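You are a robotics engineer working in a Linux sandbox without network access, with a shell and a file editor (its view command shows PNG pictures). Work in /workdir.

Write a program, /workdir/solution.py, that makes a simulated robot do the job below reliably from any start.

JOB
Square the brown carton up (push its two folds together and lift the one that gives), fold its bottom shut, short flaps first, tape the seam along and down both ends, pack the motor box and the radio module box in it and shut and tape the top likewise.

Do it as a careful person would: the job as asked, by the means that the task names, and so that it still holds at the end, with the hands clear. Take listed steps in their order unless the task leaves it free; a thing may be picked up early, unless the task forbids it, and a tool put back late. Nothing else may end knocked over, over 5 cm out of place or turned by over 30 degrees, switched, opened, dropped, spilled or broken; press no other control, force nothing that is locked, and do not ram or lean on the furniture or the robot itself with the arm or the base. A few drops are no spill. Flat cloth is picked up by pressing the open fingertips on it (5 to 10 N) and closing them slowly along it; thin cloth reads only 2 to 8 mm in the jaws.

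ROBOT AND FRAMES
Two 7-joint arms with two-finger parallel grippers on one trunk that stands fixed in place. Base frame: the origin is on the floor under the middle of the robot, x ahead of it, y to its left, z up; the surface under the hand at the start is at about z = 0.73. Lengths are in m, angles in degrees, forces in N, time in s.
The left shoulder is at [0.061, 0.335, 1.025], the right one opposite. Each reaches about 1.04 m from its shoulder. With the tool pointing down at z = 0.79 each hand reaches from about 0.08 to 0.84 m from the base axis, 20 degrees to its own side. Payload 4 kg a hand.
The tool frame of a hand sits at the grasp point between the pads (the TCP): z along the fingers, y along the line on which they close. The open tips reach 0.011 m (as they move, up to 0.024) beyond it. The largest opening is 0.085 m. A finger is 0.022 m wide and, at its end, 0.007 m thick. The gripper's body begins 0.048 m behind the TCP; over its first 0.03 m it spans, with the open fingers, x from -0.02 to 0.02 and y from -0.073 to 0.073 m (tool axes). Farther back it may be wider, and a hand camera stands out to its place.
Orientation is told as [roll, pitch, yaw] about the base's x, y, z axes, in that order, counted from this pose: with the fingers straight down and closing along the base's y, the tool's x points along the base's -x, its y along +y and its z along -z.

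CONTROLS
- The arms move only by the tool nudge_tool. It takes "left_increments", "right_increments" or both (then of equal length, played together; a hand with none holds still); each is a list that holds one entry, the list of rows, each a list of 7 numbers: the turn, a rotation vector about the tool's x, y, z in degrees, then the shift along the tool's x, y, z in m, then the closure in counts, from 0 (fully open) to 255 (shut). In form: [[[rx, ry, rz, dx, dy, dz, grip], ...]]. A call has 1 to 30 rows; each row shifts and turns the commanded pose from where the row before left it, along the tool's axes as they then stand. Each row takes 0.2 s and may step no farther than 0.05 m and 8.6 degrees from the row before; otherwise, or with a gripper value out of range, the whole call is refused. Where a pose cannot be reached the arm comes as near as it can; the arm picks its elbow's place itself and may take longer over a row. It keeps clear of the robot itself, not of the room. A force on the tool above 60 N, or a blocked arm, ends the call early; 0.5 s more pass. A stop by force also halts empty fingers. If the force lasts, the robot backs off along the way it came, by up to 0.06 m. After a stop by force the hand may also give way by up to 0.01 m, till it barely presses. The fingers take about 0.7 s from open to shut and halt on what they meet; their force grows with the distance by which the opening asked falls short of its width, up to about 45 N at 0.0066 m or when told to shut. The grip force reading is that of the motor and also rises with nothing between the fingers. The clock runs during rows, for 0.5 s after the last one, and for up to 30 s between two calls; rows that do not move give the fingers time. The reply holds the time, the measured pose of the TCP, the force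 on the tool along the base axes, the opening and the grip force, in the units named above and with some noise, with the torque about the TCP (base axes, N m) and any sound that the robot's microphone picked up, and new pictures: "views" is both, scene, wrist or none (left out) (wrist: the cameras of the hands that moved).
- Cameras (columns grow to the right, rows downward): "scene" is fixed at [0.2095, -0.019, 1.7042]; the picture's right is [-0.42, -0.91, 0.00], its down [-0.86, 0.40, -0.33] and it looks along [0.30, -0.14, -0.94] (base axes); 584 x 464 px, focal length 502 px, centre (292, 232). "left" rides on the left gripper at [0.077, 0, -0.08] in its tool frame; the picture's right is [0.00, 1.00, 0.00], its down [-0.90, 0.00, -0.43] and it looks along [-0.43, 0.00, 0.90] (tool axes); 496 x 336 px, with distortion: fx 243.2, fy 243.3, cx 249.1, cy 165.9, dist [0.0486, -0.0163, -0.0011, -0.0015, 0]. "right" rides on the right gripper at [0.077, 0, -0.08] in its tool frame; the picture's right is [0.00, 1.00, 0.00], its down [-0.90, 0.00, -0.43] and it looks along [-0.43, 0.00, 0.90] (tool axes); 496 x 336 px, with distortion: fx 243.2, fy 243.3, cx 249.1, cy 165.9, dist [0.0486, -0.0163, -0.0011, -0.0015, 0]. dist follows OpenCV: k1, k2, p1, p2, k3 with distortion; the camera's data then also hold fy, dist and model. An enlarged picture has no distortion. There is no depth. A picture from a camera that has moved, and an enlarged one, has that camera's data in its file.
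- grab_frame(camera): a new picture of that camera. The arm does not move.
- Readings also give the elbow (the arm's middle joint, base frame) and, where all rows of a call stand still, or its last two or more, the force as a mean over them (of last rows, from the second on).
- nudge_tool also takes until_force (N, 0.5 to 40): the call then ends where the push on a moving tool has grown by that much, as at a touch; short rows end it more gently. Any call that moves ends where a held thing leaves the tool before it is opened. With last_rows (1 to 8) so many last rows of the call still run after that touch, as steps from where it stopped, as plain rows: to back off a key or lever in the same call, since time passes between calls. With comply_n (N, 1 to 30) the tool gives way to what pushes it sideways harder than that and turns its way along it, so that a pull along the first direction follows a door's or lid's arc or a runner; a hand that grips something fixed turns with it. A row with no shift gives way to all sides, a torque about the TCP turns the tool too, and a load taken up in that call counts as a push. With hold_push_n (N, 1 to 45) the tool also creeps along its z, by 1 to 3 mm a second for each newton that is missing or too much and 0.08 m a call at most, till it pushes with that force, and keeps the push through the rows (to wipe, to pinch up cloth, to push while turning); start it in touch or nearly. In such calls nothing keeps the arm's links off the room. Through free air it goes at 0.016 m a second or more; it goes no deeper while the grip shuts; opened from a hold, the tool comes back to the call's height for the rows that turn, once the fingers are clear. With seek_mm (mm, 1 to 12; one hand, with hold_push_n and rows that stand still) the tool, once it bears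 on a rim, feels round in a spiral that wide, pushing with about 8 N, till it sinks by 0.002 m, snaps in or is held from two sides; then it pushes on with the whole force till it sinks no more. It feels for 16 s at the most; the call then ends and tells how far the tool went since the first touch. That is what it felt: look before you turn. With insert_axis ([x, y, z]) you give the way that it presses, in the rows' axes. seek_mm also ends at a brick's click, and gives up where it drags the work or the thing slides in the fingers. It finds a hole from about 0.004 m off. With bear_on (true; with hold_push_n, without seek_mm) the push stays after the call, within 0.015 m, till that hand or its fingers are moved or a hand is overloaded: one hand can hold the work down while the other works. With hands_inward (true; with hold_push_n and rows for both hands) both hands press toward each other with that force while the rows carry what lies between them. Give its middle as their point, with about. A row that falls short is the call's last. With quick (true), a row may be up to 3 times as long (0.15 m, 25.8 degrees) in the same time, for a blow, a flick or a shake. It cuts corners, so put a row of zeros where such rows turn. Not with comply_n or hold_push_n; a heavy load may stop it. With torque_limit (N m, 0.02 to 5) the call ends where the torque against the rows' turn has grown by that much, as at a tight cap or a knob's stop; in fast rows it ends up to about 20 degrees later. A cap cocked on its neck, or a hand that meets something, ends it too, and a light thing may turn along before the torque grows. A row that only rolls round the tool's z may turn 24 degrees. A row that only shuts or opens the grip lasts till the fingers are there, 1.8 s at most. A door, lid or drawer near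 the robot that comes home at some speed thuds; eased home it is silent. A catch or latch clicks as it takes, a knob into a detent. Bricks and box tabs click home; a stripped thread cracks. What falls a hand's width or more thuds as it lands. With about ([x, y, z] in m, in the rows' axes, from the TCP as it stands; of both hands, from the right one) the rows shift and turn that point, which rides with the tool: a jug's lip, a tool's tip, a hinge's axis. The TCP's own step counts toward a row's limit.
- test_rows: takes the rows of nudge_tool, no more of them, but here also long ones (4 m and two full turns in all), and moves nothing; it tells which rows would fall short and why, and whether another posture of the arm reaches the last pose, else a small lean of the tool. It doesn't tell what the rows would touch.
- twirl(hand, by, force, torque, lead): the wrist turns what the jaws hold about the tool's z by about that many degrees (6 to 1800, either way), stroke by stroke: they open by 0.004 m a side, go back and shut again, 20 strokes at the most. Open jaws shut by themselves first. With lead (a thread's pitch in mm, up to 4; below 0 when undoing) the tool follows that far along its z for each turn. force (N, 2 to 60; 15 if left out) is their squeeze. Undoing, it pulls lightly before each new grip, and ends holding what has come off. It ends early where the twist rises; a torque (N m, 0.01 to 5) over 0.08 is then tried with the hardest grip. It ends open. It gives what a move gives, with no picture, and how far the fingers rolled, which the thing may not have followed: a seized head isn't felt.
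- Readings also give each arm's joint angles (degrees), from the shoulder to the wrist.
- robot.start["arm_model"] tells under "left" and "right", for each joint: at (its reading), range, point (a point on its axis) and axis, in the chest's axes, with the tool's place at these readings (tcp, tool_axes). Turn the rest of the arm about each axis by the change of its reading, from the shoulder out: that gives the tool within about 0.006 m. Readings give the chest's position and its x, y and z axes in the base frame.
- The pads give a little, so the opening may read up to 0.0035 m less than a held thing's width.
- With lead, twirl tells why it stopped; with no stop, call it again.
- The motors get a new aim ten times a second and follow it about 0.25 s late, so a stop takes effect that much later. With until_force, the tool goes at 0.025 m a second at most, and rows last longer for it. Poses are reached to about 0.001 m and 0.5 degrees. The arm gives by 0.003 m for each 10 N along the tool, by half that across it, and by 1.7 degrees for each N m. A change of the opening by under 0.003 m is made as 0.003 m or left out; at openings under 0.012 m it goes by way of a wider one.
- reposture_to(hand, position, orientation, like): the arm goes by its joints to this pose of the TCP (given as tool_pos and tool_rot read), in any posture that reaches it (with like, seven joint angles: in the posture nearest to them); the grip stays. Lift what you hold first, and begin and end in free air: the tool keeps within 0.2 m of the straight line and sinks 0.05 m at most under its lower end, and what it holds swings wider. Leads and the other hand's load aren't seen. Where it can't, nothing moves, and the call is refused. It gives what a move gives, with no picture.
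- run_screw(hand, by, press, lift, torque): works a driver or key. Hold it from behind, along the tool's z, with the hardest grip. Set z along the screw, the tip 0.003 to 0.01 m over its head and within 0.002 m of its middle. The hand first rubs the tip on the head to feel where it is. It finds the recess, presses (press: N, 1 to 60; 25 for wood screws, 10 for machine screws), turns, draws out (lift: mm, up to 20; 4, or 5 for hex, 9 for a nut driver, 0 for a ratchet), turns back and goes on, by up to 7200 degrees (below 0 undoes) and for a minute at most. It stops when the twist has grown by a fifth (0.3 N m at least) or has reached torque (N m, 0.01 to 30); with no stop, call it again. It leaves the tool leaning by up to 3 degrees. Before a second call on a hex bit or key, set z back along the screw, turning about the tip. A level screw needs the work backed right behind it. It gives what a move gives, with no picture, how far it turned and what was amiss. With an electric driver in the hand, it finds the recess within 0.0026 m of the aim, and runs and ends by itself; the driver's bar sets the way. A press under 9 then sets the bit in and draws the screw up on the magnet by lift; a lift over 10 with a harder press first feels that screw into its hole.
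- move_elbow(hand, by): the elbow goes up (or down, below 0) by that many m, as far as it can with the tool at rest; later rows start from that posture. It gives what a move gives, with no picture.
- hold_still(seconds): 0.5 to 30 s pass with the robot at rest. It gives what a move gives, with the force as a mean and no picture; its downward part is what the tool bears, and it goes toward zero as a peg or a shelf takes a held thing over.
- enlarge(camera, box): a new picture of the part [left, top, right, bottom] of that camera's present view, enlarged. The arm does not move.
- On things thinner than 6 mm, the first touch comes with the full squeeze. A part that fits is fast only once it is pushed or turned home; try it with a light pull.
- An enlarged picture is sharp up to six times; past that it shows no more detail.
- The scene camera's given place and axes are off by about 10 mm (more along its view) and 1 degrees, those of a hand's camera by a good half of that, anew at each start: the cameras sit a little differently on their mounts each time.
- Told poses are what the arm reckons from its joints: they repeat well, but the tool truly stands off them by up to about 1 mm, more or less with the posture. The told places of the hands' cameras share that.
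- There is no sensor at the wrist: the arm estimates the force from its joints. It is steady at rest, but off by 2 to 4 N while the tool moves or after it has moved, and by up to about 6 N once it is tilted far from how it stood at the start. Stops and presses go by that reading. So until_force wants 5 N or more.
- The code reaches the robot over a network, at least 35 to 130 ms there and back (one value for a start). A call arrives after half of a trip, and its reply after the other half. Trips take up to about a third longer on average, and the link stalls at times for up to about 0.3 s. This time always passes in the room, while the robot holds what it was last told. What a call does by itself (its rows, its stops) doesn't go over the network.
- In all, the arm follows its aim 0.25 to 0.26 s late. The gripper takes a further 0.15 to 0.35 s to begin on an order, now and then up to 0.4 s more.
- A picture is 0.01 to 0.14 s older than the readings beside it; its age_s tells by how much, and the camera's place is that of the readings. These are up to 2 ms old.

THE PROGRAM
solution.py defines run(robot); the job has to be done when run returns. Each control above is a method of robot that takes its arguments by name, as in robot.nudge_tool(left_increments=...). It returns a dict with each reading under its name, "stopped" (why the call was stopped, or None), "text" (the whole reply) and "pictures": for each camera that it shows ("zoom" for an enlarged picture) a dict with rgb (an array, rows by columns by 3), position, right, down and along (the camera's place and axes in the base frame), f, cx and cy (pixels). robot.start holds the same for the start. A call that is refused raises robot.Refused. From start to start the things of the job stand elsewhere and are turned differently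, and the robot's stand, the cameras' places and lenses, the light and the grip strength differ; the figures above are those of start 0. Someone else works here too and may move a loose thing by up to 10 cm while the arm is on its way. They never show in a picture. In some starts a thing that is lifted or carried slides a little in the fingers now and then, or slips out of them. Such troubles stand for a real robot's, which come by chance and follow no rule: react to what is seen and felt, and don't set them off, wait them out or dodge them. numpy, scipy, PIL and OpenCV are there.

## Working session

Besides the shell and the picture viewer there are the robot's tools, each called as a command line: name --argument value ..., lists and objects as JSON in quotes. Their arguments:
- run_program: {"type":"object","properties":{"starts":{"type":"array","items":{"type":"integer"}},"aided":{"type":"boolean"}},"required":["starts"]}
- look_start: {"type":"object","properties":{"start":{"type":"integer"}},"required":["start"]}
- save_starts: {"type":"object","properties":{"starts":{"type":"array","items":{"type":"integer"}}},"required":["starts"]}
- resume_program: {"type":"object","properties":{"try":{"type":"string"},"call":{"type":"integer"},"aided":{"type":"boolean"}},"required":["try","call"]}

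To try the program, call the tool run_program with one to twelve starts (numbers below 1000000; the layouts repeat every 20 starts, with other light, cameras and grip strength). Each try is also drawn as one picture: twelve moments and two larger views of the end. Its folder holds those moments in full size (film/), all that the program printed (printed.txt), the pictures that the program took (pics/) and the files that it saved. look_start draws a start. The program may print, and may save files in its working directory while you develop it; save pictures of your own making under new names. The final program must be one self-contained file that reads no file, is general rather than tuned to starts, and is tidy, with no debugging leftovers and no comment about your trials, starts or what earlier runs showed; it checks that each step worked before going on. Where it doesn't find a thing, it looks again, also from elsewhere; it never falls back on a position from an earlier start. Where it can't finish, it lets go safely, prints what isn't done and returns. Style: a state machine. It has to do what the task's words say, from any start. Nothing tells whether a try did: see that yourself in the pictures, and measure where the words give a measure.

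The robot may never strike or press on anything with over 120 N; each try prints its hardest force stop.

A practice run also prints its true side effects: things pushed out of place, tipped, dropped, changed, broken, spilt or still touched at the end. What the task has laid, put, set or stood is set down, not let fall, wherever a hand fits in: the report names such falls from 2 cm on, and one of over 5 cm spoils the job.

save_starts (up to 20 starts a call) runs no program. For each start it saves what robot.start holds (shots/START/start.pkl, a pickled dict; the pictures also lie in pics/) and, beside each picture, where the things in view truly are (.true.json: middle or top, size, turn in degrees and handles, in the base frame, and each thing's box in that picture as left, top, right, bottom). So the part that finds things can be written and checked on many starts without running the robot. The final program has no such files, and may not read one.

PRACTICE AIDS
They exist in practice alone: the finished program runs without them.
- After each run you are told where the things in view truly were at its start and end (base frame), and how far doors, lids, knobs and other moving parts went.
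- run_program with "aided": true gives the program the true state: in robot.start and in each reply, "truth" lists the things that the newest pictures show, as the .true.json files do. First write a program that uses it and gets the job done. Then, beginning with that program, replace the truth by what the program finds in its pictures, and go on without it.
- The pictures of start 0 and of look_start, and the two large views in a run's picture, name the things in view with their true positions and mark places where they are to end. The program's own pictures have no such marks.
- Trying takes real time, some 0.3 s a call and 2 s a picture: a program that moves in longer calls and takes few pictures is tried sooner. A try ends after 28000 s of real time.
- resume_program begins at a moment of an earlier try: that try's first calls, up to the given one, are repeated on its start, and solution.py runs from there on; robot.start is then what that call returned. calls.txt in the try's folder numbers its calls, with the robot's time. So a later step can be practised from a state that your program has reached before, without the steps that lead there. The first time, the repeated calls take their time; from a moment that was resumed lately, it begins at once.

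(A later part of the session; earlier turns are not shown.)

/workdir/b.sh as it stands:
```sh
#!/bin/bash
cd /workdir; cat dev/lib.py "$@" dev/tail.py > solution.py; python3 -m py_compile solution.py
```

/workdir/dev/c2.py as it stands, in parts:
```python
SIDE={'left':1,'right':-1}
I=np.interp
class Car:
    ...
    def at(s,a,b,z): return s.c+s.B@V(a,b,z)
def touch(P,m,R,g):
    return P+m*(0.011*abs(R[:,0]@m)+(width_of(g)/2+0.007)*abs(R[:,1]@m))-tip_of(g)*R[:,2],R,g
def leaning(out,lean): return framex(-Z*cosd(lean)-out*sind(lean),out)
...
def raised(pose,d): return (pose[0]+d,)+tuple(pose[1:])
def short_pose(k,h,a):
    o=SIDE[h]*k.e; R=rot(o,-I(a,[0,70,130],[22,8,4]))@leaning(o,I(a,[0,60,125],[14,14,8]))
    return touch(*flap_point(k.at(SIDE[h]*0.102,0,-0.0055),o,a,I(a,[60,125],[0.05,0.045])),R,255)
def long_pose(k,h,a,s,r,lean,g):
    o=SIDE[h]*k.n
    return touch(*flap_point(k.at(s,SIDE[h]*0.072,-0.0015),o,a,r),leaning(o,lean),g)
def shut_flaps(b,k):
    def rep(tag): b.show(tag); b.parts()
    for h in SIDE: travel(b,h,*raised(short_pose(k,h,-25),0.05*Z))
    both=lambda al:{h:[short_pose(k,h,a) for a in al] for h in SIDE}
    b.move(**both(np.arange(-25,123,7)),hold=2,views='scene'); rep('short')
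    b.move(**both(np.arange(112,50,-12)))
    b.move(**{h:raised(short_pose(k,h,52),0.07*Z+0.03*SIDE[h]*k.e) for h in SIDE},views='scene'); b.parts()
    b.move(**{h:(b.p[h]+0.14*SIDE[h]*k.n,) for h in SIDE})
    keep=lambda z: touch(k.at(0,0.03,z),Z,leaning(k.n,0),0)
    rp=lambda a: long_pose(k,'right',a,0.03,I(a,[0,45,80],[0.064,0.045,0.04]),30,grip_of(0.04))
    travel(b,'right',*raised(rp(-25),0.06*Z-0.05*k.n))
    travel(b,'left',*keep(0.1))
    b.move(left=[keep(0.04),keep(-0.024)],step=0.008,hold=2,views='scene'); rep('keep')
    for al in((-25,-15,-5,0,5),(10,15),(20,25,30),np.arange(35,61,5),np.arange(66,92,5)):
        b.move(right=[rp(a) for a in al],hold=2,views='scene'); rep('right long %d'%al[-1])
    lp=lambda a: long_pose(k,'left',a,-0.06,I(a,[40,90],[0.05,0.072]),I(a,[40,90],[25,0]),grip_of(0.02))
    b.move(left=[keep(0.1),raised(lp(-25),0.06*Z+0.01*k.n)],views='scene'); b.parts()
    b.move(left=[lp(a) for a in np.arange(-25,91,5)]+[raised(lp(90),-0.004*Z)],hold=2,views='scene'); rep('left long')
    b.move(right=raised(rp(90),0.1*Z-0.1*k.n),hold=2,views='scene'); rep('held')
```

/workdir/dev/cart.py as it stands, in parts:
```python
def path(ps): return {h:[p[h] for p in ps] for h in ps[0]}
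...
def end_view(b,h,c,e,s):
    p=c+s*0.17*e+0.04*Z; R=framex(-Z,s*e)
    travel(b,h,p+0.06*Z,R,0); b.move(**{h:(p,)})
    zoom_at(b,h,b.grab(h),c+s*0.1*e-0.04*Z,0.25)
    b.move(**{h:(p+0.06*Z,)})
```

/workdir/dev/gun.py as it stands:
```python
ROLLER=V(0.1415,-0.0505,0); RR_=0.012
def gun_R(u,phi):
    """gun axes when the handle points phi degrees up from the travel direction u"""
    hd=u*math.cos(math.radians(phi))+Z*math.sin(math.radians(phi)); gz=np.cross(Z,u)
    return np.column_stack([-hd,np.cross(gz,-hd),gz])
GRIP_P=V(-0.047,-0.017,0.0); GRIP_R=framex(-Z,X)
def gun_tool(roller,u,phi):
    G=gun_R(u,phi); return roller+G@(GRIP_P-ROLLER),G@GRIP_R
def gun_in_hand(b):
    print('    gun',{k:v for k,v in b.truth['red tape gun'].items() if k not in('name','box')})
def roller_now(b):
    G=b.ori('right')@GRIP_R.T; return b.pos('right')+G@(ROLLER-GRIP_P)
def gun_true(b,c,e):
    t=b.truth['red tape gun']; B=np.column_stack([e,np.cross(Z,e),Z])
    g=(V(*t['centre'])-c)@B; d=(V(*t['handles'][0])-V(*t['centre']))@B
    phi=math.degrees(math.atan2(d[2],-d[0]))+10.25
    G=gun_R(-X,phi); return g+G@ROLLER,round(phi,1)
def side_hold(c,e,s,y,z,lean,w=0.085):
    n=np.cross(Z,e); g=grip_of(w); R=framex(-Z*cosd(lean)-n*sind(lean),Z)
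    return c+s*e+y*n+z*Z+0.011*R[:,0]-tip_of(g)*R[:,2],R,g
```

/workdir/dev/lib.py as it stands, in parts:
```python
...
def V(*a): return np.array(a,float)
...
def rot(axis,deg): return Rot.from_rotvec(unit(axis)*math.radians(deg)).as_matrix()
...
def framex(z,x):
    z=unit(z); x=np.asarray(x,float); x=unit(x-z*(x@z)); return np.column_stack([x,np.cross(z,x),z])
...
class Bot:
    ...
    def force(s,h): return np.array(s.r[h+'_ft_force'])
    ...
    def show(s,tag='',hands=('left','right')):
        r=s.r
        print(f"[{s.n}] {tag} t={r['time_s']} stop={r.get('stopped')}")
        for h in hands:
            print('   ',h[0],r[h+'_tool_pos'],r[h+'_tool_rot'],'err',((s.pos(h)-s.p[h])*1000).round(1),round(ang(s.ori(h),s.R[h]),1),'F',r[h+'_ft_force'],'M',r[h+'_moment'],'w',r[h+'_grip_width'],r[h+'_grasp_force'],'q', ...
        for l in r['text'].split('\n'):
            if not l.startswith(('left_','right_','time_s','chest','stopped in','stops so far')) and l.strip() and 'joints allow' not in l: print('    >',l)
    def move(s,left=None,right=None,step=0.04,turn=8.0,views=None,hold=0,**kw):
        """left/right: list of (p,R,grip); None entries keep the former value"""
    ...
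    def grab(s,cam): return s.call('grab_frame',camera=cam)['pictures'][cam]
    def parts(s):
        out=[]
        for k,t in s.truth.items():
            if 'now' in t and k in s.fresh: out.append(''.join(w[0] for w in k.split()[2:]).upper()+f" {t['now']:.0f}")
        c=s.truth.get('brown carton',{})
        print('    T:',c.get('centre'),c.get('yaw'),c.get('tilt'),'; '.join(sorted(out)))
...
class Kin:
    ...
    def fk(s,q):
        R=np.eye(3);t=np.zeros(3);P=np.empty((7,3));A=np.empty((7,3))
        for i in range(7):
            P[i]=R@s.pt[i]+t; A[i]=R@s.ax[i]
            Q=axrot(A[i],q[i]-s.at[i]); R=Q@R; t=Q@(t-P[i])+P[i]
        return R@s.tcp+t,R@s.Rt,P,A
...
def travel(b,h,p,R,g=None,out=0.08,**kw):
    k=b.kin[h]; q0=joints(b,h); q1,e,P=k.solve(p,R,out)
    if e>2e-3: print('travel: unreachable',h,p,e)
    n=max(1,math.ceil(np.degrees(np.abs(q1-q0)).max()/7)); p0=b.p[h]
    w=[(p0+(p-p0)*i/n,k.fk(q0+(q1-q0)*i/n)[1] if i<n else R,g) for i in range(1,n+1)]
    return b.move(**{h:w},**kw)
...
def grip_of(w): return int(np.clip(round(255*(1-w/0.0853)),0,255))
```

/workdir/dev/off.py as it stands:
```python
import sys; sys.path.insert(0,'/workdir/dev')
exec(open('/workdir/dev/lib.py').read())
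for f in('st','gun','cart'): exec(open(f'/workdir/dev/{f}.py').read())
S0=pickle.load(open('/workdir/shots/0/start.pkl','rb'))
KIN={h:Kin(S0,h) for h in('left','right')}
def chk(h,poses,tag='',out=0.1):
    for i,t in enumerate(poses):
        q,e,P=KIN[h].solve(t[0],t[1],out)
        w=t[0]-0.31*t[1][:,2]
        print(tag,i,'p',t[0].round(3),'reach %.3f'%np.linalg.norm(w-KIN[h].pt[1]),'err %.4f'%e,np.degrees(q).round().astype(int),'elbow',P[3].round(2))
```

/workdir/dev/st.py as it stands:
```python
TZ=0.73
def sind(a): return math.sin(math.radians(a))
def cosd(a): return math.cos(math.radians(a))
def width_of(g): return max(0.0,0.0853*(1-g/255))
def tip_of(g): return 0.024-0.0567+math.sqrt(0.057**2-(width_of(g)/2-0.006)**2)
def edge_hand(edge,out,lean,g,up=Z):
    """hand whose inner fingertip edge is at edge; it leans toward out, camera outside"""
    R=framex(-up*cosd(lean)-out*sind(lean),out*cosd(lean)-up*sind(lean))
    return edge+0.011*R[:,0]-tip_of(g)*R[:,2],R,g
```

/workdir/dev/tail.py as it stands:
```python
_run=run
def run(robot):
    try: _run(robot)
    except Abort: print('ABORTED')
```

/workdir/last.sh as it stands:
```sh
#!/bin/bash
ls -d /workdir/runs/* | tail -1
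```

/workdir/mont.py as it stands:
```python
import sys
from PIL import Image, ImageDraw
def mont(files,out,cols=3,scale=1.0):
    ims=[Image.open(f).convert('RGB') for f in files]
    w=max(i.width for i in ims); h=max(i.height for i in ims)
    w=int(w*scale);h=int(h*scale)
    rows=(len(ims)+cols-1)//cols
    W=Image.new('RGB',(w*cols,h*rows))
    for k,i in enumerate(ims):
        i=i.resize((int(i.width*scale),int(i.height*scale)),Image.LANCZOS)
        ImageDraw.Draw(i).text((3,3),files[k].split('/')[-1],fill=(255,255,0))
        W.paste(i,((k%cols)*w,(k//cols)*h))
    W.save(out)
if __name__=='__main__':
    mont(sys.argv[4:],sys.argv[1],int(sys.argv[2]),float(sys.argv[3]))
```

```bash
cd /workdir; python3 - <<'EOF'
s=open('dev/c2.py').read()
s=s[:s.index('def shut_flaps')]
s+='''def true_car(b,top):
    t=b.truth['brown carton']; y=(t['yaw']+90)%180-90; k=Car(*t['centre'][:2],y,top)
    sg=1 if (rot(Z,t['yaw'])@X)@k.e<0 else -1
    if top<0.86: sg=-sg
    k.c=k.c-sg*0.072*k.n; print('    car',k.c,y); return k
def shut_flaps(b,k):
    def rep(tag): b.show(tag); b.parts()
    for h in SIDE: travel(b,h,*raised(short_pose(k,h,-25),0.05*Z))
    both=lambda al:{h:[short_pose(k,h,a) for a in al] for h in SIDE}
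    b.move(**both(np.arange(-25,123,7)),hold=2,views='scene'); b.parts()
    b.move(**both(np.arange(112,50,-12)))
    b.move(**{h:[raised(short_pose(k,h,52),0.07*Z+0.03*SIDE[h]*k.e),raised(short_pose(k,h,52),0.07*Z+0.03*SIDE[h]*k.e+0.14*SIDE[h]*k.n)] for h in SIDE},views='scene'); b.parts()
    keep=lambda z: touch(k.at(0,0.03,z),Z,leaning(k.n,0),0)
    lp=lambda h,a: long_pose(k,h,a,0.0,I(a,[0,45,80],[0.064,0.046,0.042]),30,0)
    travel(b,'right',*raised(lp('right',-25),0.06*Z-0.05*k.n))
    travel(b,'left',*keep(0.1))
    b.move(left=[keep(0.04),keep(-0.024)],step=0.008,hold=2,views='scene'); b.parts()
    b.move(right=[lp('right',a) for a in np.arange(-25,66,5)],hold=2,views='scene'); b.parts()
    b.move(left=[keep(0.1),raised(lp('left',-25),0.06*Z+0.01*k.n)],views='scene'); b.parts()
    b.move(left=[lp('left',a) for a in np.arange(-25,66,5)],hold=1,views='scene'); b.parts()
    b.move(**{h:[lp(h,a) for a in np.arange(70,96,5)] for h in SIDE},hold=2,views='scene'); rep('long')
    b.move(**{h:[lp(h,a) for a in np.arange(85,20,-10)]+[raised(lp(h,25),0.08*Z+0.06*SIDE[h]*k.n)] for h in SIDE},views='scene'); b.parts()
def straddle(k,z): return touch(k.at(-0.075,0,z),Z,framex(-Z*cosd(10)+k.e*sind(10),k.e),grip_of(0.06))
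def beside(k,z,y=0.053): return touch(k.at(0.02,y,z),Z,leaning(k.n,30),0)
def tape(b,k,g0,gyaw):
    u=-k.e; B=k.B
    def look(tag):
        r=b.r; print(tag,r['time_s'],'FR',(b.force('right')@B).round(1),'M',(V(*r['right_moment'])@B).round(2),'w',r['right_grip_width'],'FL',(b.force('left')@B).round(1),'roller',(roller_now(b)-k.c)@B,[l for l in r['text'].split('\\n') if 'heard' in l]); b.parts()
    G=rot(Z,gyaw); p=g0+G@GRIP_P; R=G@GRIP_R
    travel(b,'right',p+0.15*Z,R,grip_of(0.06))
    travel(b,'left',*straddle(k,0.09)); b.move(left=[straddle(k,0.05),straddle(k,-0.005)],step=0.006,hold=2,views='scene'); look('hold')
    b.move(right=[(p,),(None,None,255)],step=0.02,hold=4)
    gt=lambda s,z,phi,y=0: gun_tool(k.at(s,y,z),u,phi)
    via=[(p+0.12*Z,R),(V(0.47,-0.42,0.93),rot(Z,k.yaw)@GRIP_R),(V(0.48,-0.33,1.06),gt(0,0,40)[1])]
    b.move(right=via+[gt(0.135,0.04,88,-0.12),gt(0.135,0.03,88),gt(0.128,-0.06,88)],step=0.025,turn=6,views='scene'); look('ready')
    b.move(right=gt(0.109,-0.06,88),step=0.004,hold=2,views='scene'); look('press')
    b.move(right=[gt(0.109,-0.004,88),gt(0.107,0.006,88),gt(0.1,0.012,89),gt(0.09,0.0095,90),gt(0.04,0.0095,95)],step=0.005,hold=2,views='scene'); look('top')
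    b.move(left=[straddle(k,0.03),raised(straddle(k,0.06),0.14*k.n)],step=0.02); travel(b,'left',*beside(k,0.04,0.09))
    b.move(left=[beside(k,0.01),beside(k,-0.006)],step=0.005,hold=2,views='scene'); look('beside')
    b.move(right=[gt(0.0,0.009,75),gt(-0.05,0.008,55),gt(-0.098,0.008,38)],step=0.006,turn=3,hold=1,views='scene'); look('end')
    b.move(right=[gt(-0.107,0.006,38),gt(-0.1125,0.0,38),gt(-0.113,-0.008,38)],step=0.003,hold=1,views='scene'); look('corner')
    b.move(right=[gt(-0.111,-0.025,38),gt(-0.110,-0.06,38)],step=0.005,hold=1,views='scene'); look('down')
    b.move(right=[gt(-0.112,-0.06,46),gt(-0.115,-0.06,55)],turn=3,hold=1,views='scene'); look('cut')
    b.move(right=[gt(-0.135,-0.06,55),gt(-0.135,0.04,55,-0.06)]+via[::-1]+[(p+0.01*Z,)],step=0.025,turn=6); look('back')
    b.move(right=[(p+0.0005*Z,),(None,None,grip_of(0.06))],step=0.003,hold=3); b.move(right=(p+0.15*Z,),left=beside(k,0.1,0.15),views='scene'); b.parts(); gun_in_hand(b)
def pinch2(c,n,a,gap,tilt=None):
    x=rot(n,a)@np.cross(n,Z); tilt=22*max(0,-sind(a)) if tilt is None else tilt
    return {h:touch(c+s*n*gap,s*n,framex(-s*n*cosd(tilt)-x*sind(tilt),x),grip_of(0.055)) for h,s in SIDE.items()}
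def roll_over(b,c0,yaw0,a0,a1,corners,xy,yaw1):
    """corners: (along e, up) of the outline, from the pinch point"""
    n0=rot(Z,yaw0)@Y; n1=rot(Z,yaw1)@Y; hw=0.0735
    o=pinch2(c0+0.16*Z,n0,a0,hw+0.06)
    for h in SIDE: travel(b,h,*o[h])
    b.move(**path([pinch2(c0,n0,a0,hw+0.03),pinch2(c0,n0,a0,hw+0.012)]),step=0.025)
    b.move(**pinch2(c0,n0,a0,hw-0.005),step=0.003,hold=2,views='scene'); b.show('pinch'); b.parts()
    low=lambda d: -min(-s*sind(d)+z*cosd(d) for s,z in corners)
    w=[]
    for t in np.linspace(0,1,19):
        d=(a1-a0)*t; c=V(*(c0[:2]*(1-t)+t*np.array(xy)),TZ+low(d)+0.012)
        w.append(pinch2(c,rot(Z,yaw0*(1-t)+yaw1*t)@Y,a0+d,hw-0.005))
    b.move(**path(w),step=0.015,turn=6,views='scene'); b.show('turned'); b.parts()
    c1=c-0.012*Z
    b.move(**path([pinch2(c1,n1,a1,hw-0.005),pinch2(c1,n1,a1,hw+0.01)]),step=0.003)
    b.move(**path([pinch2(c1+0.03*Z,n1,a1,hw+0.04),pinch2(c1+0.16*Z,n1,a1,hw+0.06)]),views='scene'); b.parts()
    return c1
'''
open('dev/c2.py','w').write(s)
EOF
cat > dev/e14.py <<'EOF'
def run(robot):
    b=Bot(robot); b.g={'left':0,'right':0}
    k=Car(0.489,-0.06,15,0.899)
    shut_flaps(b,k)
    k=true_car(b,0.899)
    tape(b,k,V(0.511,-0.629,0.759),0)
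    k=true_car(b,0.899)
    c=roll_over(b,k.at(0,0,-0.05),k.yaw,-10,-100,[(s,z) for s in(-0.1035,0.1035) for z in(0.05,-0.119)],(0.49,-0.06),15)
    c=roll_over(b,c+0.02*Z,15,-10,-100,[(s,z) for s in(-0.05,0.119) for z in(-0.1235,0.0835)],V(0.49,-0.06)-0.02*k.e[:2],15)
    print(b.truth['brown carton inside'])
EOF
./b.sh dev/st.py dev/gun.py dev/cart.py dev/c2.py dev/e14.py
```

```text
(no output)
```

resume_program --try "021_start0" --call 38 --aided true

```text
start 0: the program ran to its end; ended at 288 s after 42 calls; force stops 0; side effects: none; picture: runs/033_start0/film.png
truly, at the start (base frame, m): brown carton middle [0.425, -0.204, 0.732], turned -88.0 degrees; motor box middle [0.496, 0.079, 0.75], turned 68.0 degrees; brown carton inside top [0.383, -0.205, 0.803], turned -88.0 degrees; radio module box middle [0.693, 0.027, 0.746], turned 99.0 degrees; brown carton back wall middle [0.429, -0.344, 0.741], turned to 178.0 degrees (shut 90.0, open 0.0); brown carton back top flap middle [0.513, -0.342, 0.741], turned to 0.0 degrees (shut 90.0, open 0.0); brown carton front top flap middle [0.509, -0.202, 0.732], turned to 0.0 degrees (shut 90.0, open 0.0); brown carton back bottom flap middle [0.345, -0.346, 0.741], turned to 0.0 degrees (shut 90.0, open 0.0); brown carton left wall middle [0.424, -0.174, 0.738], turned to 2.0 degrees (shut 90.0, open 0.0); brown carton left top flap middle [0.504, -0.172, 0.738], turned to 0.0 degrees (shut 90.0, open 0.0); folded orange t-shirt middle [0.49, 0.268, 0.761], turned -89.0 degrees; brown carton front bottom flap middle [0.341, -0.206, 0.732], turned to 0.0 degrees (shut 90.0, open 0.0); brown carton left bottom flap middle [0.345, -0.176, 0.738], turned to 0.0 degrees (shut 90.0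, open 0.0); carton leaflet middle [0.827, -0.284, 0.863], turned -94.0 degrees; red tape gun middle [0.511, -0.629, 0.759], turned 0.0 degrees
truly, at the end (base frame, m): brown carton middle [0.471, 0.009, 0.833], turned -75.0 degrees; motor box middle [0.69, 0.218, 0.75], turned 90.0 degrees; brown carton inside top [0.449, -0.071, 0.834], turned -75.0 degrees; radio module box middle [0.693, 0.027, 0.746], turned 99.0 degrees; brown carton back wall middle [0.508, -0.13, 0.834], turned to 90.2 degrees (shut 90.0, open 0.0); brown carton front top flap middle [0.552, 0.03, 0.833], turned to 0.5 degrees (shut 90.0, open 0.0); brown carton front bottom flap middle [0.433, -0.038, 0.834], turned to 89.8 degrees (shut 90.0, open 0.0); brown carton back top flap middle [0.589, -0.107, 0.834], turned to 1.2 degrees (shut 90.0, open 0.0); brown carton back bottom flap middle [0.452, -0.108, 0.834], turned to 89.7 degrees (shut 90.0, open 0.0); brown carton left bottom flap middle [0.446, -0.072, 0.9], turned to 89.7 degrees (shut 90.0, open 0.0); brown carton left wall middle [0.489, -0.06, 0.935], turned to 89.8 degrees (shut 90.0, open 0.0); brown carton left top flap middle [0.567, -0.039, 0.935], turned to 0.0 degrees (shut 90.0, open 0.0); folded orange t-shirt middle [0.489, 0.27, 0.761], turned -90.0 degrees; carton leaflet middle [0.827, -0.284, 0.863], turned -94.0 degrees; red tape gun middle [0.511, -0.629, 0.759], turned 0.0 degrees
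truly, parts that move: brown carton back wall turns from 90 (shut) to 0 (open) degrees: 178 at the start, 89.3 to 178 on the way, 90.2 at the end; brown carton back top flap turns from 90 (shut) to 0 (open) degrees: 0 at the start, -0.5 to 1.3 on the way, 1.2 at the end; brown carton front top flap turns from 90 (shut) to 0 (open) degrees: 0 at the start, -0.4 to 2.7 on the way, 0.5 at the end; brown carton back bottom flap turns from 90 (shut) to 0 (open) degrees: 0 at the start, 0 to 90 on the way, 89.7 at the end; brown carton left wall turns from 90 (shut) to 0 (open) degrees: 2 at the start, 2 to 90.7 on the way, 89.8 at the end; brown carton left top flap turns from 90 (shut) to 0 (open) degrees: 0 at the start, 0 to 0 on the way, 0 at the end; brown carton front bottom flap turns from 90 (shut) to 0 (open) degrees: 0 at the start, 0 to 90 on the way, 89.8 at the end; brown carton left bottom flap turns from 90 (shut) to 0 (open) degrees: 0 at the start, 0 to 111.8 on the way, 89.7 at the end
BF 90; BTF 1; BW 90; FBF 90; FTF 0; LBF 90; LTF 0; LW 90; RBF 90; RTF 0; RW 90
cut 250.4 FR [-1.2  0.2 -3. ] M [-0.27  0.24  0.03] w 0.0221 FL [0.9 1.5 6.4] roller [-0.1158  0.0003 -0.0596] ['heard: snap']
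    T: [0.475, 0.013, 0.849] -164.0 90 BBF 90; BTF 1; BW 90; FBF 90; FTF 0; LBF 90; LTF 0; LW 90; RBF 90; RTF 0; RW 90
back 261.5 FR [-0.7 -0.1 -3.6] M [-0.    0.1   0.26] w 0.0221 FL [0.7 2.  6.6] roller [-0.0046 -0.6429 -0.1317] []
    T: [0.475, 0.013, 0.849] -164.0 90 BBF 90; BTF 1; BW 90; FBF 90; FTF 0; LBF 90; LTF 0; LW 90; RBF 90; RTF 0; RW 90
    T: [0.473, 0.015, 0.849] -164.0 90 BBF 90; BW 90; FBF 90; FTF 0; LBF 90; LTF 0; LW 90; RBF 90; RTF 0; RW 90
    gun {'centre': [0.511, -0.629, 0.759], 'size': [0.307, 0.125, 0.058], 'yaw': 0.0, 'tilt': 0, 'foot_top_z': [0.73, 0.788], 'handles': [[0.418, -0.646, 0.759]]}
    car [ 0.4928 -0.0542  0.899 ] 16.0
[39] pinch t=279.5 stop=None
    l [0.4687, 0.0352, 0.8501] [89.5, 9.9, -167.7] err [-0.8  3.2  0.9] 0.2 F [-3.6, 8.5, -0.7] M [-0.19, -0.12, 0.13] w 0.0554 1.7 q [-13, 73, -15, 118, -96, 75, 112]
    r [0.5212, -0.1446, 0.8493] [-89.3, 10.0, -160.2] err [ 2.5 -4.9  0.1] 0.1 F [3.5, -6.2, 0.0] M [0.09, -0.25, 0.21] w 0.0548 0.7 q [-34, 90, -52, 70, -20, 79, 45]
    T: [0.475, 0.015, 0.849] -164.0 90 BBF 90; BTF 1; BW 90; FBF 90; FTF 0; LBF 90; LTF 0; LW 90; RBF 90; RTF 0; RW 90
[40] turned t=284.7 stop=None
    l [0.4641, 0.0315, 0.8522] [-24.7, 66.1, 82.5] err [-1.   3.7 -0.6] 0.5 F [-2.4, 9.5, -2.1] M [-0.12, -0.08, -0.08] w 0.0554 1.8 q [39, 64, 47, 133, -119, 108, 175]
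    r [0.5152, -0.1534, 0.8532] [26.2, 66.2, -50.8] err [ 2.8 -4.9  0.4] 0.3 F [2.0, -8.6, -0.7] M [0.34, -0.36, 0.08] w 0.0548 1.6 q [-45, 87, -72, 88, 10, 55, 108]
    T: [0.473, 0.009, 0.845] -156.0 90 BBF 90; BTF 1; BW 90; FBF 90; FTF 0; LBF 90; LTF 0; LW 90
    SHORT: ['left hand out of reach, approached as far as the arm can: row 2 (row 2: joint 6, 7 at its end (1 is at the shoulder); short by 0.02 m and 0.0 degrees)']
[42] short t=288.2 stop=None
    l [0.4576, 0.0567, 0.858] [-25.6, 66.4, 81.7] err [0. 0. 0.] 0.0 F [-1.2, 0.2, -1.0] M [-0.03, -0.09, -0.02] w 0.0551 0.0 q [38, 68, 55, 134, -116, 117, 175]
    r [0.5245, -0.1923, 0.8716] [25.9, 66.4, -50.9] err [0. 0. 0.] 0.0 F [0.7, -0.2, -0.7] M [0.25, -0.24, -0.28] w 0.0545 0.1 q [-48, 85, -73, 84, 9, 62, 108]
    > left hand out of reach, approached as far as the arm can: row 2 (row 2: joint 6, 7 at its end (1 is at the shoulder); short by 0.02 m and 0.0 degrees)
ABORTED
```

```bash
cd /workdir; head -42 $(./last.sh)/printed.txt | cut -c1-170
```

```text
    T: [0.472, 0.009, 0.849] -164.0 90 BBF 0; BTF 1; BW 89; FBF 0; FTF -0; LBF 112; LTF 0; LW 91; RBF 119; RTF 0; RW 91
    T: [0.472, 0.01, 0.849] -164.0 90 BBF 0; BTF 1; BW 90; FBF 0; FTF 0; LBF 58; LTF 0; LW 90; RBF 62; RTF 0; RW 90
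    T: [0.475, 0.011, 0.849] -164.0 90 BBF 0; BTF 1; BW 90; FBF 0; FTF 0; LBF 106; LTF 0; LW 90; RBF 109; RTF 0; RW 90
    T: [0.474, 0.015, 0.849] -164.0 90 BBF 56; BTF -0; BW 90; FBF 0; FTF 3; LBF 106; LTF 0; LW 90; RBF 109; RTF 0; RW 90
    T: [0.474, 0.015, 0.849] -164.0 90 BBF 56; BTF -0; BW 90; FBF 0; FTF 3; LBF 88; LTF 0; LW 90; RBF 87; RTF 0; RW 90
    T: [0.474, 0.014, 0.849] -164.0 90 BBF 57; BTF 0; BW 90; FBF 60; FTF 2; LBF 88; LTF 0; LW 90; RBF 88; RTF 0; RW 90
[14] long t=179.8 stop=None
    l [0.4818, -0.0297, 0.9174] [0.2, -30.6, -75.1] err [ 1.8 -3.4  5.8] 0.6 F [1.9, -0.1, 6.9] M [0.0, 0.17, 0.13] w 0.0855 0.7 q [32, 28, 6, 103, -46, 35, -96]
    r [0.4976, -0.0913, 0.9162] [-0.1, -30.3, 105.4] err [-0.4  2.4  4.6] 0.5 F [-0.5, 1.5, 9.0] M [-0.03, -0.19, 0.15] w 0.0855 0.8 q [-7, 37, -27, 92, -17, 54, -80]
    T: [0.474, 0.015, 0.849] -164.0 90 BBF 84; BTF -0; BW 90; FBF 84; FTF 2; LBF 89; LTF 0; LW 90; RBF 89; RTF 0; RW 90
    T: [0.474, 0.014, 0.849] -165.0 90 BBF 41; BTF -0; BW 90; FBF 41; FTF 1; LBF 86; LTF 0; LW 90; RBF 86; RTF 0; RW 90
    car [ 0.4926 -0.0555  0.899 ] 15.0
hold 195.3 FR [-0.7  0.2  0.3] M [0.   0.04 0.07] w 0.0604 FL [-1.1 -0.   9.7] roller [-0.0051 -0.6436  0.0092] []
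    T: [0.474, 0.013, 0.849] -165.0 90 BBF 85; BTF 1; BW 90; FBF 86; FTF 1; LBF 89; LTF 0; LW 90; RTF 0
ready 211.4 FR [ 0.5  0.9 -4.2] M [ 0.25 -0.28 -0.05] w 0.0221 FL [-1.1 -0.1  8.9] roller [ 0.127   0.0018 -0.0594] []
    T: [0.474, 0.013, 0.849] -165.0 90 BBF 86; BTF 1; BW 90; FBF 86; FTF 1; LBF 89; LTF 0; LW 90; RTF 0
press 213.5 FR [ 6.2 -0.4 -3.8] M [ 0.36 -1.09  0.15] w 0.0221 FL [-2.2  0.1  9.1] roller [ 0.1147  0.0002 -0.0599] []
    T: [0.474, 0.013, 0.849] -165.0 90 BBF 86; BTF 1; BW 90; FBF 86; FTF 1; LBF 89; LTF 0; LW 90; RTF 0
top 219.8 FR [0.5 0.6 0. ] M [ 0.08 -0.18  0.05] w 0.0221 FL [-1.5 -0.   5.1] roller [ 0.0397 -0.0005  0.0104] []
    T: [0.474, 0.013, 0.849] -165.0 90 BBF 90; BTF 1; BW 90; FBF 90; FTF 1; LBF 90; LTF 0; LW 90; RTF 0
beside 229.8 FR [ 0.5 -0.2  0.3] M [-0.09 -0.13  0.01] w 0.0221 FL [0.1 2.2 6.7] roller [ 0.0396 -0.001   0.0105] []
    T: [0.475, 0.013, 0.849] -165.0 90 BBF 90; BTF 1; BW 90; FBF 89; FTF 0; LBF 90; LTF 0; LW 90; RBF 90; RTF 0; RW 90
end 242.3 FR [ 0.6  0.2 -0.1] M [ 0.09 -0.46  0.01] w 0.0221 FL [0.2 1.8 6.6] roller [-0.0979 -0.0009  0.0093] ['heard: rip, rip, rip, rip']
    T: [0.475, 0.013, 0.849] -165.0 90 BBF 90; BTF 1; BW 90; FBF 90; FTF 0; LBF 90; LTF 0; LW 90; RBF 90; RTF 0; RW 90
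corner 245.1 FR [ 0.3 -0.7 -3.7] M [ 0.18 -0.16  0.24] w 0.0221 FL [0.1 1.8 6.6] roller [-0.1142 -0.0008 -0.0077] []
    T: [0.475, 0.013, 0.849] -165.0 90 BBF 90; BTF 1; BW 90; FBF 90; FTF 0; LBF 90; LTF 0; LW 90; RBF 90; RTF 0; RW 90
down 248.4 FR [-2.3 -0.4 -3.6] M [0.06 0.31 0.24] w 0.0221 FL [0.9 1.5 6.4] roller [-0.1126  0.0003 -0.0613] []
    T: [0.475, 0.013, 0.849] -164.0 90 BBF 90; BTF 1; BW 90; FBF 90; FTF 0; LBF 90; LTF 0; LW 90; RBF 90; RTF 0; RW 90
cut 250.4 FR [-1.2  0.2 -3. ] M [-0.27  0.24  0.03] w 0.0221 FL [0.9 1.5 6.4] roller [-0.1158  0.0003 -0.0596] ['heard: snap']
    T: [0.475, 0.013, 0.849] -164.0 90 BBF 90; BTF 1; BW 90; FBF 90; FTF 0; LBF 90; LTF 0; LW 90; RBF 90; RTF 0; RW 90
back 261.5 FR [-0.7 -0.1 -3.6] M [-0.    0.1   0.26] w 0.0221 FL [0.7 2.  6.6] roller [-0.0046 -0.6429 -0.1317] []
    T: [0.475, 0.013, 0.849] -164.0 90 BBF 90; BTF 1; BW 90; FBF 90; FTF 0; LBF 90; LTF 0; LW 90; RBF 90; RTF 0; RW 90
    T: [0.473, 0.015, 0.849] -164.0 90 BBF 90; BW 90; FBF 90; FTF 0; LBF 90; LTF 0; LW 90; RBF 90; RTF 0; RW 90
    gun {'centre': [0.511, -0.629, 0.759], 'size': [0.307, 0.125, 0.058], 'yaw': 0.0, 'tilt': 0, 'foot_top_z': [0.73, 0.788], 'handles': [[0.418, -0.646, 0.759]]}
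    car [ 0.4928 -0.0542  0.899 ] 16.0
[39] pinch t=279.5 stop=None
    l [0.4687, 0.0352, 0.8501] [89.5, 9.9, -167.7] err [-0.8  3.2  0.9] 0.2 F [-3.6, 8.5, -0.7] M [-0.19, -0.12, 0.13] w 0.0554 1.7 q [-13, 73, -15, 118, -96, 75, 112]
    r [0.5212, -0.1446, 0.8493] [-89.3, 10.0, -160.2] err [ 2.5 -4.9  0.1] 0.1 F [3.5, -6.2, 0.0] M [0.09, -0.25, 0.21] w 0.0548 0.7 q [-34, 90, -52, 70, -20, 79, 45]
    T: [0.475, 0.015, 0.849] -164.0 90 BBF 90; BTF 1; BW 90; FBF 90; FTF 0; LBF 90; LTF 0; LW 90; RBF 90; RTF 0; RW 90
[40] turned t=284.7 stop=None
    l [0.4641, 0.0315, 0.8522] [-24.7, 66.1, 82.5] err [-1.   3.7 -0.6] 0.5 F [-2.4, 9.5, -2.1] M [-0.12, -0.08, -0.08] w 0.0554 1.8 q [39, 64, 47, 133, -119, 108, 175]
    r [0.5152, -0.1534, 0.8532] [26.2, 66.2, -50.8] err [ 2.8 -4.9  0.4] 0.3 F [2.0, -8.6, -0.7] M [0.34, -0.36, 0.08] w 0.0548 1.6 q [-45, 87, -72, 88, 10, 55, 108]
```

```bash
cd /workdir; cat > /tmp/a.py <<'EOF'
exec(open('/workdir/dev/off.py').read())
for h in KIN:
    x,Q,P,A=KIN[h].fk(np.zeros(7)); print(h,x,Q,P,A,sep='\n')
EOF
python3 /tmp/a.py; tail -12 runs/033_start0/calls.txt | tr '\n' ';'
cat > dev/e13.py <<'EOF'
def run(robot):
    b=Bot(robot); b.g={'left':0,'right':0}
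    e=rot(Z,16)@X; c=V(0.493,-0.054,0.899)
    end_view(b,'left',c,e,-1); b.move(left=(b.p['left']+0.25*Y+0.1*X,))
    end_view(b,'right',c,e,1)
    travel(b,'right',c+0.14*Z-0.04*e,framex(-Z,e)); b.grab('right')
EOF
./b.sh dev/st.py dev/gun.py dev/cart.py dev/e13.py
```

```text
left
[0.06   0.3285 2.0695]
[[-1.      0.0001  0.0001]
 [-0.0001 -1.      0.    ]
 [ 0.0001  0.      1.    ]]
[[0.06   0.3299 0.8964]
 [0.06   0.3353 1.0248]
 [0.06   0.3417 1.2351]
 [0.06   0.3352 1.4455]
 [0.06   0.3289 1.654 ]
 [0.06   0.3287 1.76  ]
 [0.06   0.3285 1.9274]]
[[ 0.      0.     -1.    ]
 [ 0.0001  1.      0.    ]
 [ 0.      0.      1.    ]
 [ 0.      1.      0.    ]
 [-0.     -0.0001  1.    ]
 [-0.      1.     -0.    ]
 [ 0.0001  0.      1.    ]]
right
[ 0.06   -0.3287  2.0694]
[[-1.      0.0001  0.    ]
 [-0.0001 -1.      0.0001]
 [ 0.      0.0001  1.    ]]
[[ 0.06   -0.3301  0.8964]
 [ 0.06   -0.3355  1.0248]
 [ 0.06   -0.3419  1.2352]
 [ 0.06   -0.3355  1.4455]
 [ 0.06   -0.3291  1.654 ]
 [ 0.06   -0.3289  1.7599]
 [ 0.06   -0.3287  1.9273]]
[[ 0.      0.      1.    ]
 [ 0.      1.      0.    ]
 [-0.     -0.     -1.    ]
 [ 0.      1.     -0.0001]
 [-0.0001 -0.0001 -1.    ]
 [-0.      1.     -0.0001]
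 [-0.     -0.0001 -1.    ]]
69 250.4 s nudge_tool;70 257.1 s nudge_tool;71 261.5 s nudge_tool;72 264.3 s nudge_tool;73 265.7 s nudge_tool;74 271.9 s nudge_tool;75 274.9 s nudge_tool;76 277.2 s nudge_tool;77 279.5 s nudge_tool;78 284.7 s nudge_tool;79 287.1 s nudge_tool;80 288.2 s nudge_tool;
```

resume_program --try "033_start0" --call 73 --aided true

```text
start 0: the program ran to its end; ended at 296 s after 14 calls; force stops 0; side effects: none; picture: runs/034_start0/film.png
truly, at the start (base frame, m): brown carton middle [0.425, -0.204, 0.732], turned -88.0 degrees; motor box middle [0.496, 0.079, 0.75], turned 68.0 degrees; brown carton inside top [0.383, -0.205, 0.803], turned -88.0 degrees; radio module box middle [0.693, 0.027, 0.746], turned 99.0 degrees; brown carton back wall middle [0.429, -0.344, 0.741], turned to 178.0 degrees (shut 90.0, open 0.0); brown carton back top flap middle [0.513, -0.342, 0.741], turned to 0.0 degrees (shut 90.0, open 0.0); brown carton front top flap middle [0.509, -0.202, 0.732], turned to 0.0 degrees (shut 90.0, open 0.0); brown carton back bottom flap middle [0.345, -0.346, 0.741], turned to 0.0 degrees (shut 90.0, open 0.0); brown carton left wall middle [0.424, -0.174, 0.738], turned to 2.0 degrees (shut 90.0, open 0.0); brown carton left top flap middle [0.504, -0.172, 0.738], turned to 0.0 degrees (shut 90.0, open 0.0); folded orange t-shirt middle [0.49, 0.268, 0.761], turned -89.0 degrees; brown carton front bottom flap middle [0.341, -0.206, 0.732], turned to 0.0 degrees (shut 90.0, open 0.0); brown carton left bottom flap middle [0.345, -0.176, 0.738], turned to 0.0 degrees (shut 90.0, open 0.0); carton leaflet middle [0.827, -0.284, 0.863], turned -94.0 degrees; red tape gun middle [0.511, -0.629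, 0.759], turned 0.0 degrees
truly, at the end (base frame, m): brown carton middle [0.473, 0.015, 0.849], turned -164.0 degrees; motor box middle [0.69, 0.218, 0.75], turned 90.0 degrees; brown carton inside top [0.493, -0.053, 0.891], turned -164.0 degrees; radio module box middle [0.693, 0.027, 0.746], turned 99.0 degrees; brown carton right bottom flap middle [0.429, -0.072, 0.893], turned to 89.7 degrees (shut 90.0, open 0.0); brown carton back bottom flap middle [0.503, -0.088, 0.897], turned to 89.8 degrees (shut 90.0, open 0.0); brown carton front bottom flap middle [0.483, -0.019, 0.897], turned to 89.9 degrees (shut 90.0, open 0.0); brown carton left bottom flap middle [0.557, -0.035, 0.893], turned to 89.7 degrees (shut 90.0, open 0.0); brown carton right wall middle [0.395, -0.082, 0.849], turned to 89.9 degrees (shut 90.0, open 0.0); brown carton back wall middle [0.513, -0.123, 0.849], turned to 90.1 degrees (shut 90.0, open 0.0); brown carton left wall middle [0.591, -0.026, 0.849], turned to 89.9 degrees (shut 90.0, open 0.0); folded orange t-shirt middle [0.489, 0.27, 0.761], turned -90.0 degrees; brown carton front top flap middle [0.473, 0.015, 0.765], turned to 0.5 degrees (shut 90.0, open 0.0); brown carton right top flap middle [0.395, -0.082, 0.769], turned to 0.1 degrees (shut 90.0, open 0.0); brown carton back top flap middle [0.513, -0.122, 0.765], turned to 1.2 degrees (shut 90.0, open 0.0); folded orange t-shirt middle [0.493, 0.274, 0.74], turned -92.0 degrees
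truly, parts that move: brown carton back wall turns from 90 (shut) to 0 (open) degrees: 178 at the start, 89.3 to 178 on the way, 90.1 at the end; brown carton back top flap turns from 90 (shut) to 0 (open) degrees: 0 at the start, -0.5 to 1.3 on the way, 1.2 at the end; brown carton front top flap turns from 90 (shut) to 0 (open) degrees: 0 at the start, -0.4 to 2.7 on the way, 0.5 at the end; brown carton back bottom flap turns from 90 (shut) to 0 (open) degrees: 0 at the start, 0 to 90 on the way, 89.8 at the end; brown carton left wall turns from 90 (shut) to 0 (open) degrees: 2 at the start, 2 to 90.7 on the way, 89.9 at the end; brown carton left top flap turns from 90 (shut) to 0 (open) degrees: 0 at the start, 0 to 0 on the way, 0 at the end; brown carton front bottom flap turns from 90 (shut) to 0 (open) degrees: 0 at the start, 0 to 90 on the way, 89.9 at the end; brown carton left bottom flap turns from 90 (shut) to 0 (open) degrees: 0 at the start, 0 to 111.8 on the way, 89.7 at the end
```

```bash
cd /workdir; R=$(./last.sh); python3 mont.py view/m.png 3 1 $R/pics/*zoom.png $(ls $R/pics/*right.png | tail -1)
```

```text
(no output)
```

View /workdir/view/m.png

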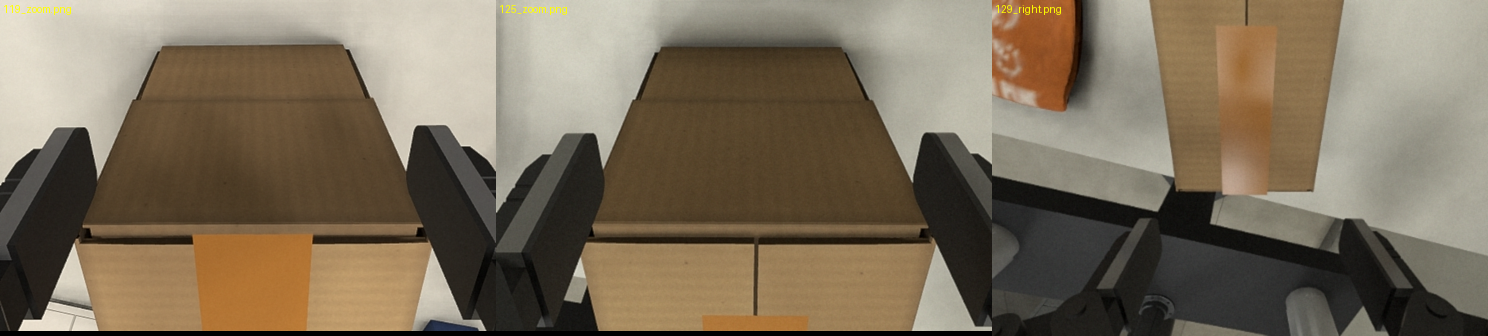

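```bash
cd /workdir; sed -n '52,70p' runs/033_start0/calls.txt | tr '\n' ';'
cat > dev/e13.py <<'EOF'
def run(robot):
    b=Bot(robot); b.g={'left':grip_of(0.06),'right':255}
    k=Car(0.4926,-0.0555,15,0.899); u=-k.e; B=k.B
    def look(tag):
        r=b.r; print(tag,r['time_s'],'FR',(b.force('right')@B).round(1),'M',(V(*r['right_moment'])@B).round(2),'roller',(roller_now(b)-k.c)@B,*gun_true(b,k.c,k.e),[l for l in r['text'].split('\n') if 'heard' in l])
    gt=lambda s,z,phi,y=0: gun_tool(k.at(s,y,z),u,phi)
    for phi in(88,92,96,100):
        b.move(right=gt(0.128,-0.06,phi),step=0.01,turn=4,views='scene'); look('off')
        b.move(right=gt(0.109,-0.06,phi),step=0.004,hold=2,views='scene'); look('press %d'%phi)
        got=False
        for z in(-0.05,-0.04,-0.03,-0.02,-0.01):
            b.move(right=gt(0.109,z,phi),step=0.005,hold=1,views='scene'); look('  %.3f'%z); got|='rip' in b.r['text']
        if got: break
        b.move(right=gt(0.128,-0.01,phi),step=0.01)
    b.parts()
EOF
./b.sh dev/st.py dev/gun.py dev/cart.py dev/c2.py dev/e13.py
```

```text
52 179.8 s nudge_tool;53 182.6 s nudge_tool;54 186.5 s nudge_tool;55 190.3 s nudge_tool;56 195.3 s nudge_tool;57 199.5 s nudge_tool;58 206.2 s nudge_tool;59 211.4 s nudge_tool;60 213.5 s nudge_tool;61 219.8 s nudge_tool;62 222.4 s nudge_tool;63 225.9 s nudge_tool;64 229.8 s nudge_tool;65 236.4 s nudge_tool;66 242.3 s nudge_tool;67 245.1 s nudge_tool;68 248.4 s nudge_tool;69 250.4 s nudge_tool;70 257.1 s nudge_tool;
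```

resume_program --try "033_start0" --call 59 --aided true

```text
start 0: the program ran to its end; ended at 221 s after 7 calls; force stops 0; side effects: carton back bottom is still touched; carton front bottom is still touched; tape gun is still touched; picture: runs/035_start0/film.png
truly, at the start (base frame, m): brown carton middle [0.425, -0.204, 0.732], turned -88.0 degrees; motor box middle [0.496, 0.079, 0.75], turned 68.0 degrees; brown carton inside top [0.383, -0.205, 0.803], turned -88.0 degrees; radio module box middle [0.693, 0.027, 0.746], turned 99.0 degrees; brown carton back wall middle [0.429, -0.344, 0.741], turned to 178.0 degrees (shut 90.0, open 0.0); brown carton back top flap middle [0.513, -0.342, 0.741], turned to 0.0 degrees (shut 90.0, open 0.0); brown carton front top flap middle [0.509, -0.202, 0.732], turned to 0.0 degrees (shut 90.0, open 0.0); brown carton back bottom flap middle [0.345, -0.346, 0.741], turned to 0.0 degrees (shut 90.0, open 0.0); brown carton left wall middle [0.424, -0.174, 0.738], turned to 2.0 degrees (shut 90.0, open 0.0); brown carton left top flap middle [0.504, -0.172, 0.738], turned to 0.0 degrees (shut 90.0, open 0.0); folded orange t-shirt middle [0.49, 0.268, 0.761], turned -89.0 degrees; brown carton front bottom flap middle [0.341, -0.206, 0.732], turned to 0.0 degrees (shut 90.0, open 0.0); brown carton left bottom flap middle [0.345, -0.176, 0.738], turned to 0.0 degrees (shut 90.0, open 0.0); carton leaflet middle [0.827, -0.284, 0.863], turned -94.0 degrees; red tape gun middle [0.511, -0.629, 0.759], turned 0.0 degrees
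truly, at the end (base frame, m): brown carton middle [0.474, 0.013, 0.85], turned -165.0 degrees; motor box middle [0.69, 0.218, 0.75], turned 90.0 degrees; radio module box middle [0.693, 0.027, 0.746], turned 99.0 degrees; red tape gun middle [0.645, -0.017, 1.034], turned 11.0 degrees; brown carton back bottom flap middle [0.502, -0.091, 0.9], turned to 86.0 degrees (shut 90.0, open 0.0); brown carton front bottom flap middle [0.483, -0.021, 0.9], turned to 86.4 degrees (shut 90.0, open 0.0); brown carton left bottom flap middle [0.556, -0.039, 0.895], turned to 89.4 degrees (shut 90.0, open 0.0); brown carton front top flap middle [0.474, 0.013, 0.766], turned to 0.8 degrees (shut 90.0, open 0.0); brown carton left wall middle [0.591, -0.029, 0.85], turned to 89.9 degrees (shut 90.0, open 0.0); folded orange t-shirt middle [0.489, 0.27, 0.761], turned -90.0 degrees; carton leaflet middle [0.827, -0.284, 0.863], turned -94.0 degrees
truly, parts that move: brown carton back wall turns from 90 (shut) to 0 (open) degrees: 178 at the start, 89.3 to 178 on the way, 90.1 at the end; brown carton back top flap turns from 90 (shut) to 0 (open) degrees: 0 at the start, -0.5 to 1 on the way, 0.7 at the end; brown carton front top flap turns from 90 (shut) to 0 (open) degrees: 0 at the start, -0.4 to 2.7 on the way, 0.8 at the end; brown carton back bottom flap turns from 90 (shut) to 0 (open) degrees: 0 at the start, 0 to 86 on the way, 86 at the end; brown carton left wall turns from 90 (shut) to 0 (open) degrees: 2 at the start, 2 to 90.7 on the way, 89.9 at the end; brown carton left top flap turns from 90 (shut) to 0 (open) degrees: 0 at the start, 0 to 0 on the way, 0 at the end; brown carton front bottom flap turns from 90 (shut) to 0 (open) degrees: 0 at the start, 0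 to 86.4 on the way, 86.4 at the end; brown carton left bottom flap turns from 90 (shut) to 0 (open) degrees: 0 at the start, 0 to 111.8 on the way, 89.4 at the end
off 212.3 FR [-0.3 -0.3 -4.1] M [ 0.17 -0.33 -0.11] roller [ 0.1292 -0.0011 -0.0609] [ 0.1278 -0.0006 -0.0579] 88.3 []
press 88 214.4 FR [ 4.4 -0.5 -4.1] M [ 0.27 -0.83  0.13] roller [ 0.1154 -0.0016 -0.0611] [ 0.1157 -0.0013 -0.0593] 86.5 []
  -0.050 215.6 FR [ 3.4 -0.2 -4.5] M [ 0.09 -0.86 -0.09] roller [ 0.1154 -0.0022 -0.0514] [ 0.1157 -0.0013 -0.0493] 86.5 []
  -0.040 216.9 FR [ 3.  -1.  -5.3] M [ 0.18 -0.73 -0.09] roller [ 0.1151 -0.002  -0.0417] [ 0.1161 -0.0013 -0.0394] 86.3 []
  -0.030 218.1 FR [ 3.9  0.1 -5.1] M [ 0.14 -0.82  0.03] roller [ 0.1148 -0.0022 -0.0314] [ 0.1137 -0.0023 -0.0288] 87.2 []
  -0.020 219.4 FR [ 3.5  0.5 -4.1] M [-0.04 -0.92 -0.01] roller [ 0.1144 -0.002  -0.0215] [ 0.1161 -0.0013 -0.0194] 86.3 []
  -0.010 220.6 FR [ 3.1  0.8 -5.3] M [ 0.15 -0.88 -0.03] roller [ 0.1143 -0.0023 -0.0111] [ 0.1155 -0.0023 -0.0093] 86.5 []
    T: [0.474, 0.013, 0.85] -165.0 90 BBF 86; BTF 1; BW 90; FBF 86; FTF 1; LBF 89; LTF 0; LW 90
```

```bash
cd /workdir; head -12 $(./last.sh)/printed.txt | cut -c1-170
```

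```text
off 212.3 FR [-0.3 -0.3 -4.1] M [ 0.17 -0.33 -0.11] roller [ 0.1292 -0.0011 -0.0609] [ 0.1278 -0.0006 -0.0579] 88.3 []
press 88 214.4 FR [ 4.4 -0.5 -4.1] M [ 0.27 -0.83  0.13] roller [ 0.1154 -0.0016 -0.0611] [ 0.1157 -0.0013 -0.0593] 86.5 []
  -0.050 215.6 FR [ 3.4 -0.2 -4.5] M [ 0.09 -0.86 -0.09] roller [ 0.1154 -0.0022 -0.0514] [ 0.1157 -0.0013 -0.0493] 86.5 []
  -0.040 216.9 FR [ 3.  -1.  -5.3] M [ 0.18 -0.73 -0.09] roller [ 0.1151 -0.002  -0.0417] [ 0.1161 -0.0013 -0.0394] 86.3 []
  -0.030 218.1 FR [ 3.9  0.1 -5.1] M [ 0.14 -0.82  0.03] roller [ 0.1148 -0.0022 -0.0314] [ 0.1137 -0.0023 -0.0288] 87.2 []
  -0.020 219.4 FR [ 3.5  0.5 -4.1] M [-0.04 -0.92 -0.01] roller [ 0.1144 -0.002  -0.0215] [ 0.1161 -0.0013 -0.0194] 86.3 []
  -0.010 220.6 FR [ 3.1  0.8 -5.3] M [ 0.15 -0.88 -0.03] roller [ 0.1143 -0.0023 -0.0111] [ 0.1155 -0.0023 -0.0093] 86.5 []
    T: [0.474, 0.013, 0.85] -165.0 90 BBF 86; BTF 1; BW 90; FBF 86; FTF 1; LBF 89; LTF 0; LW 90
```

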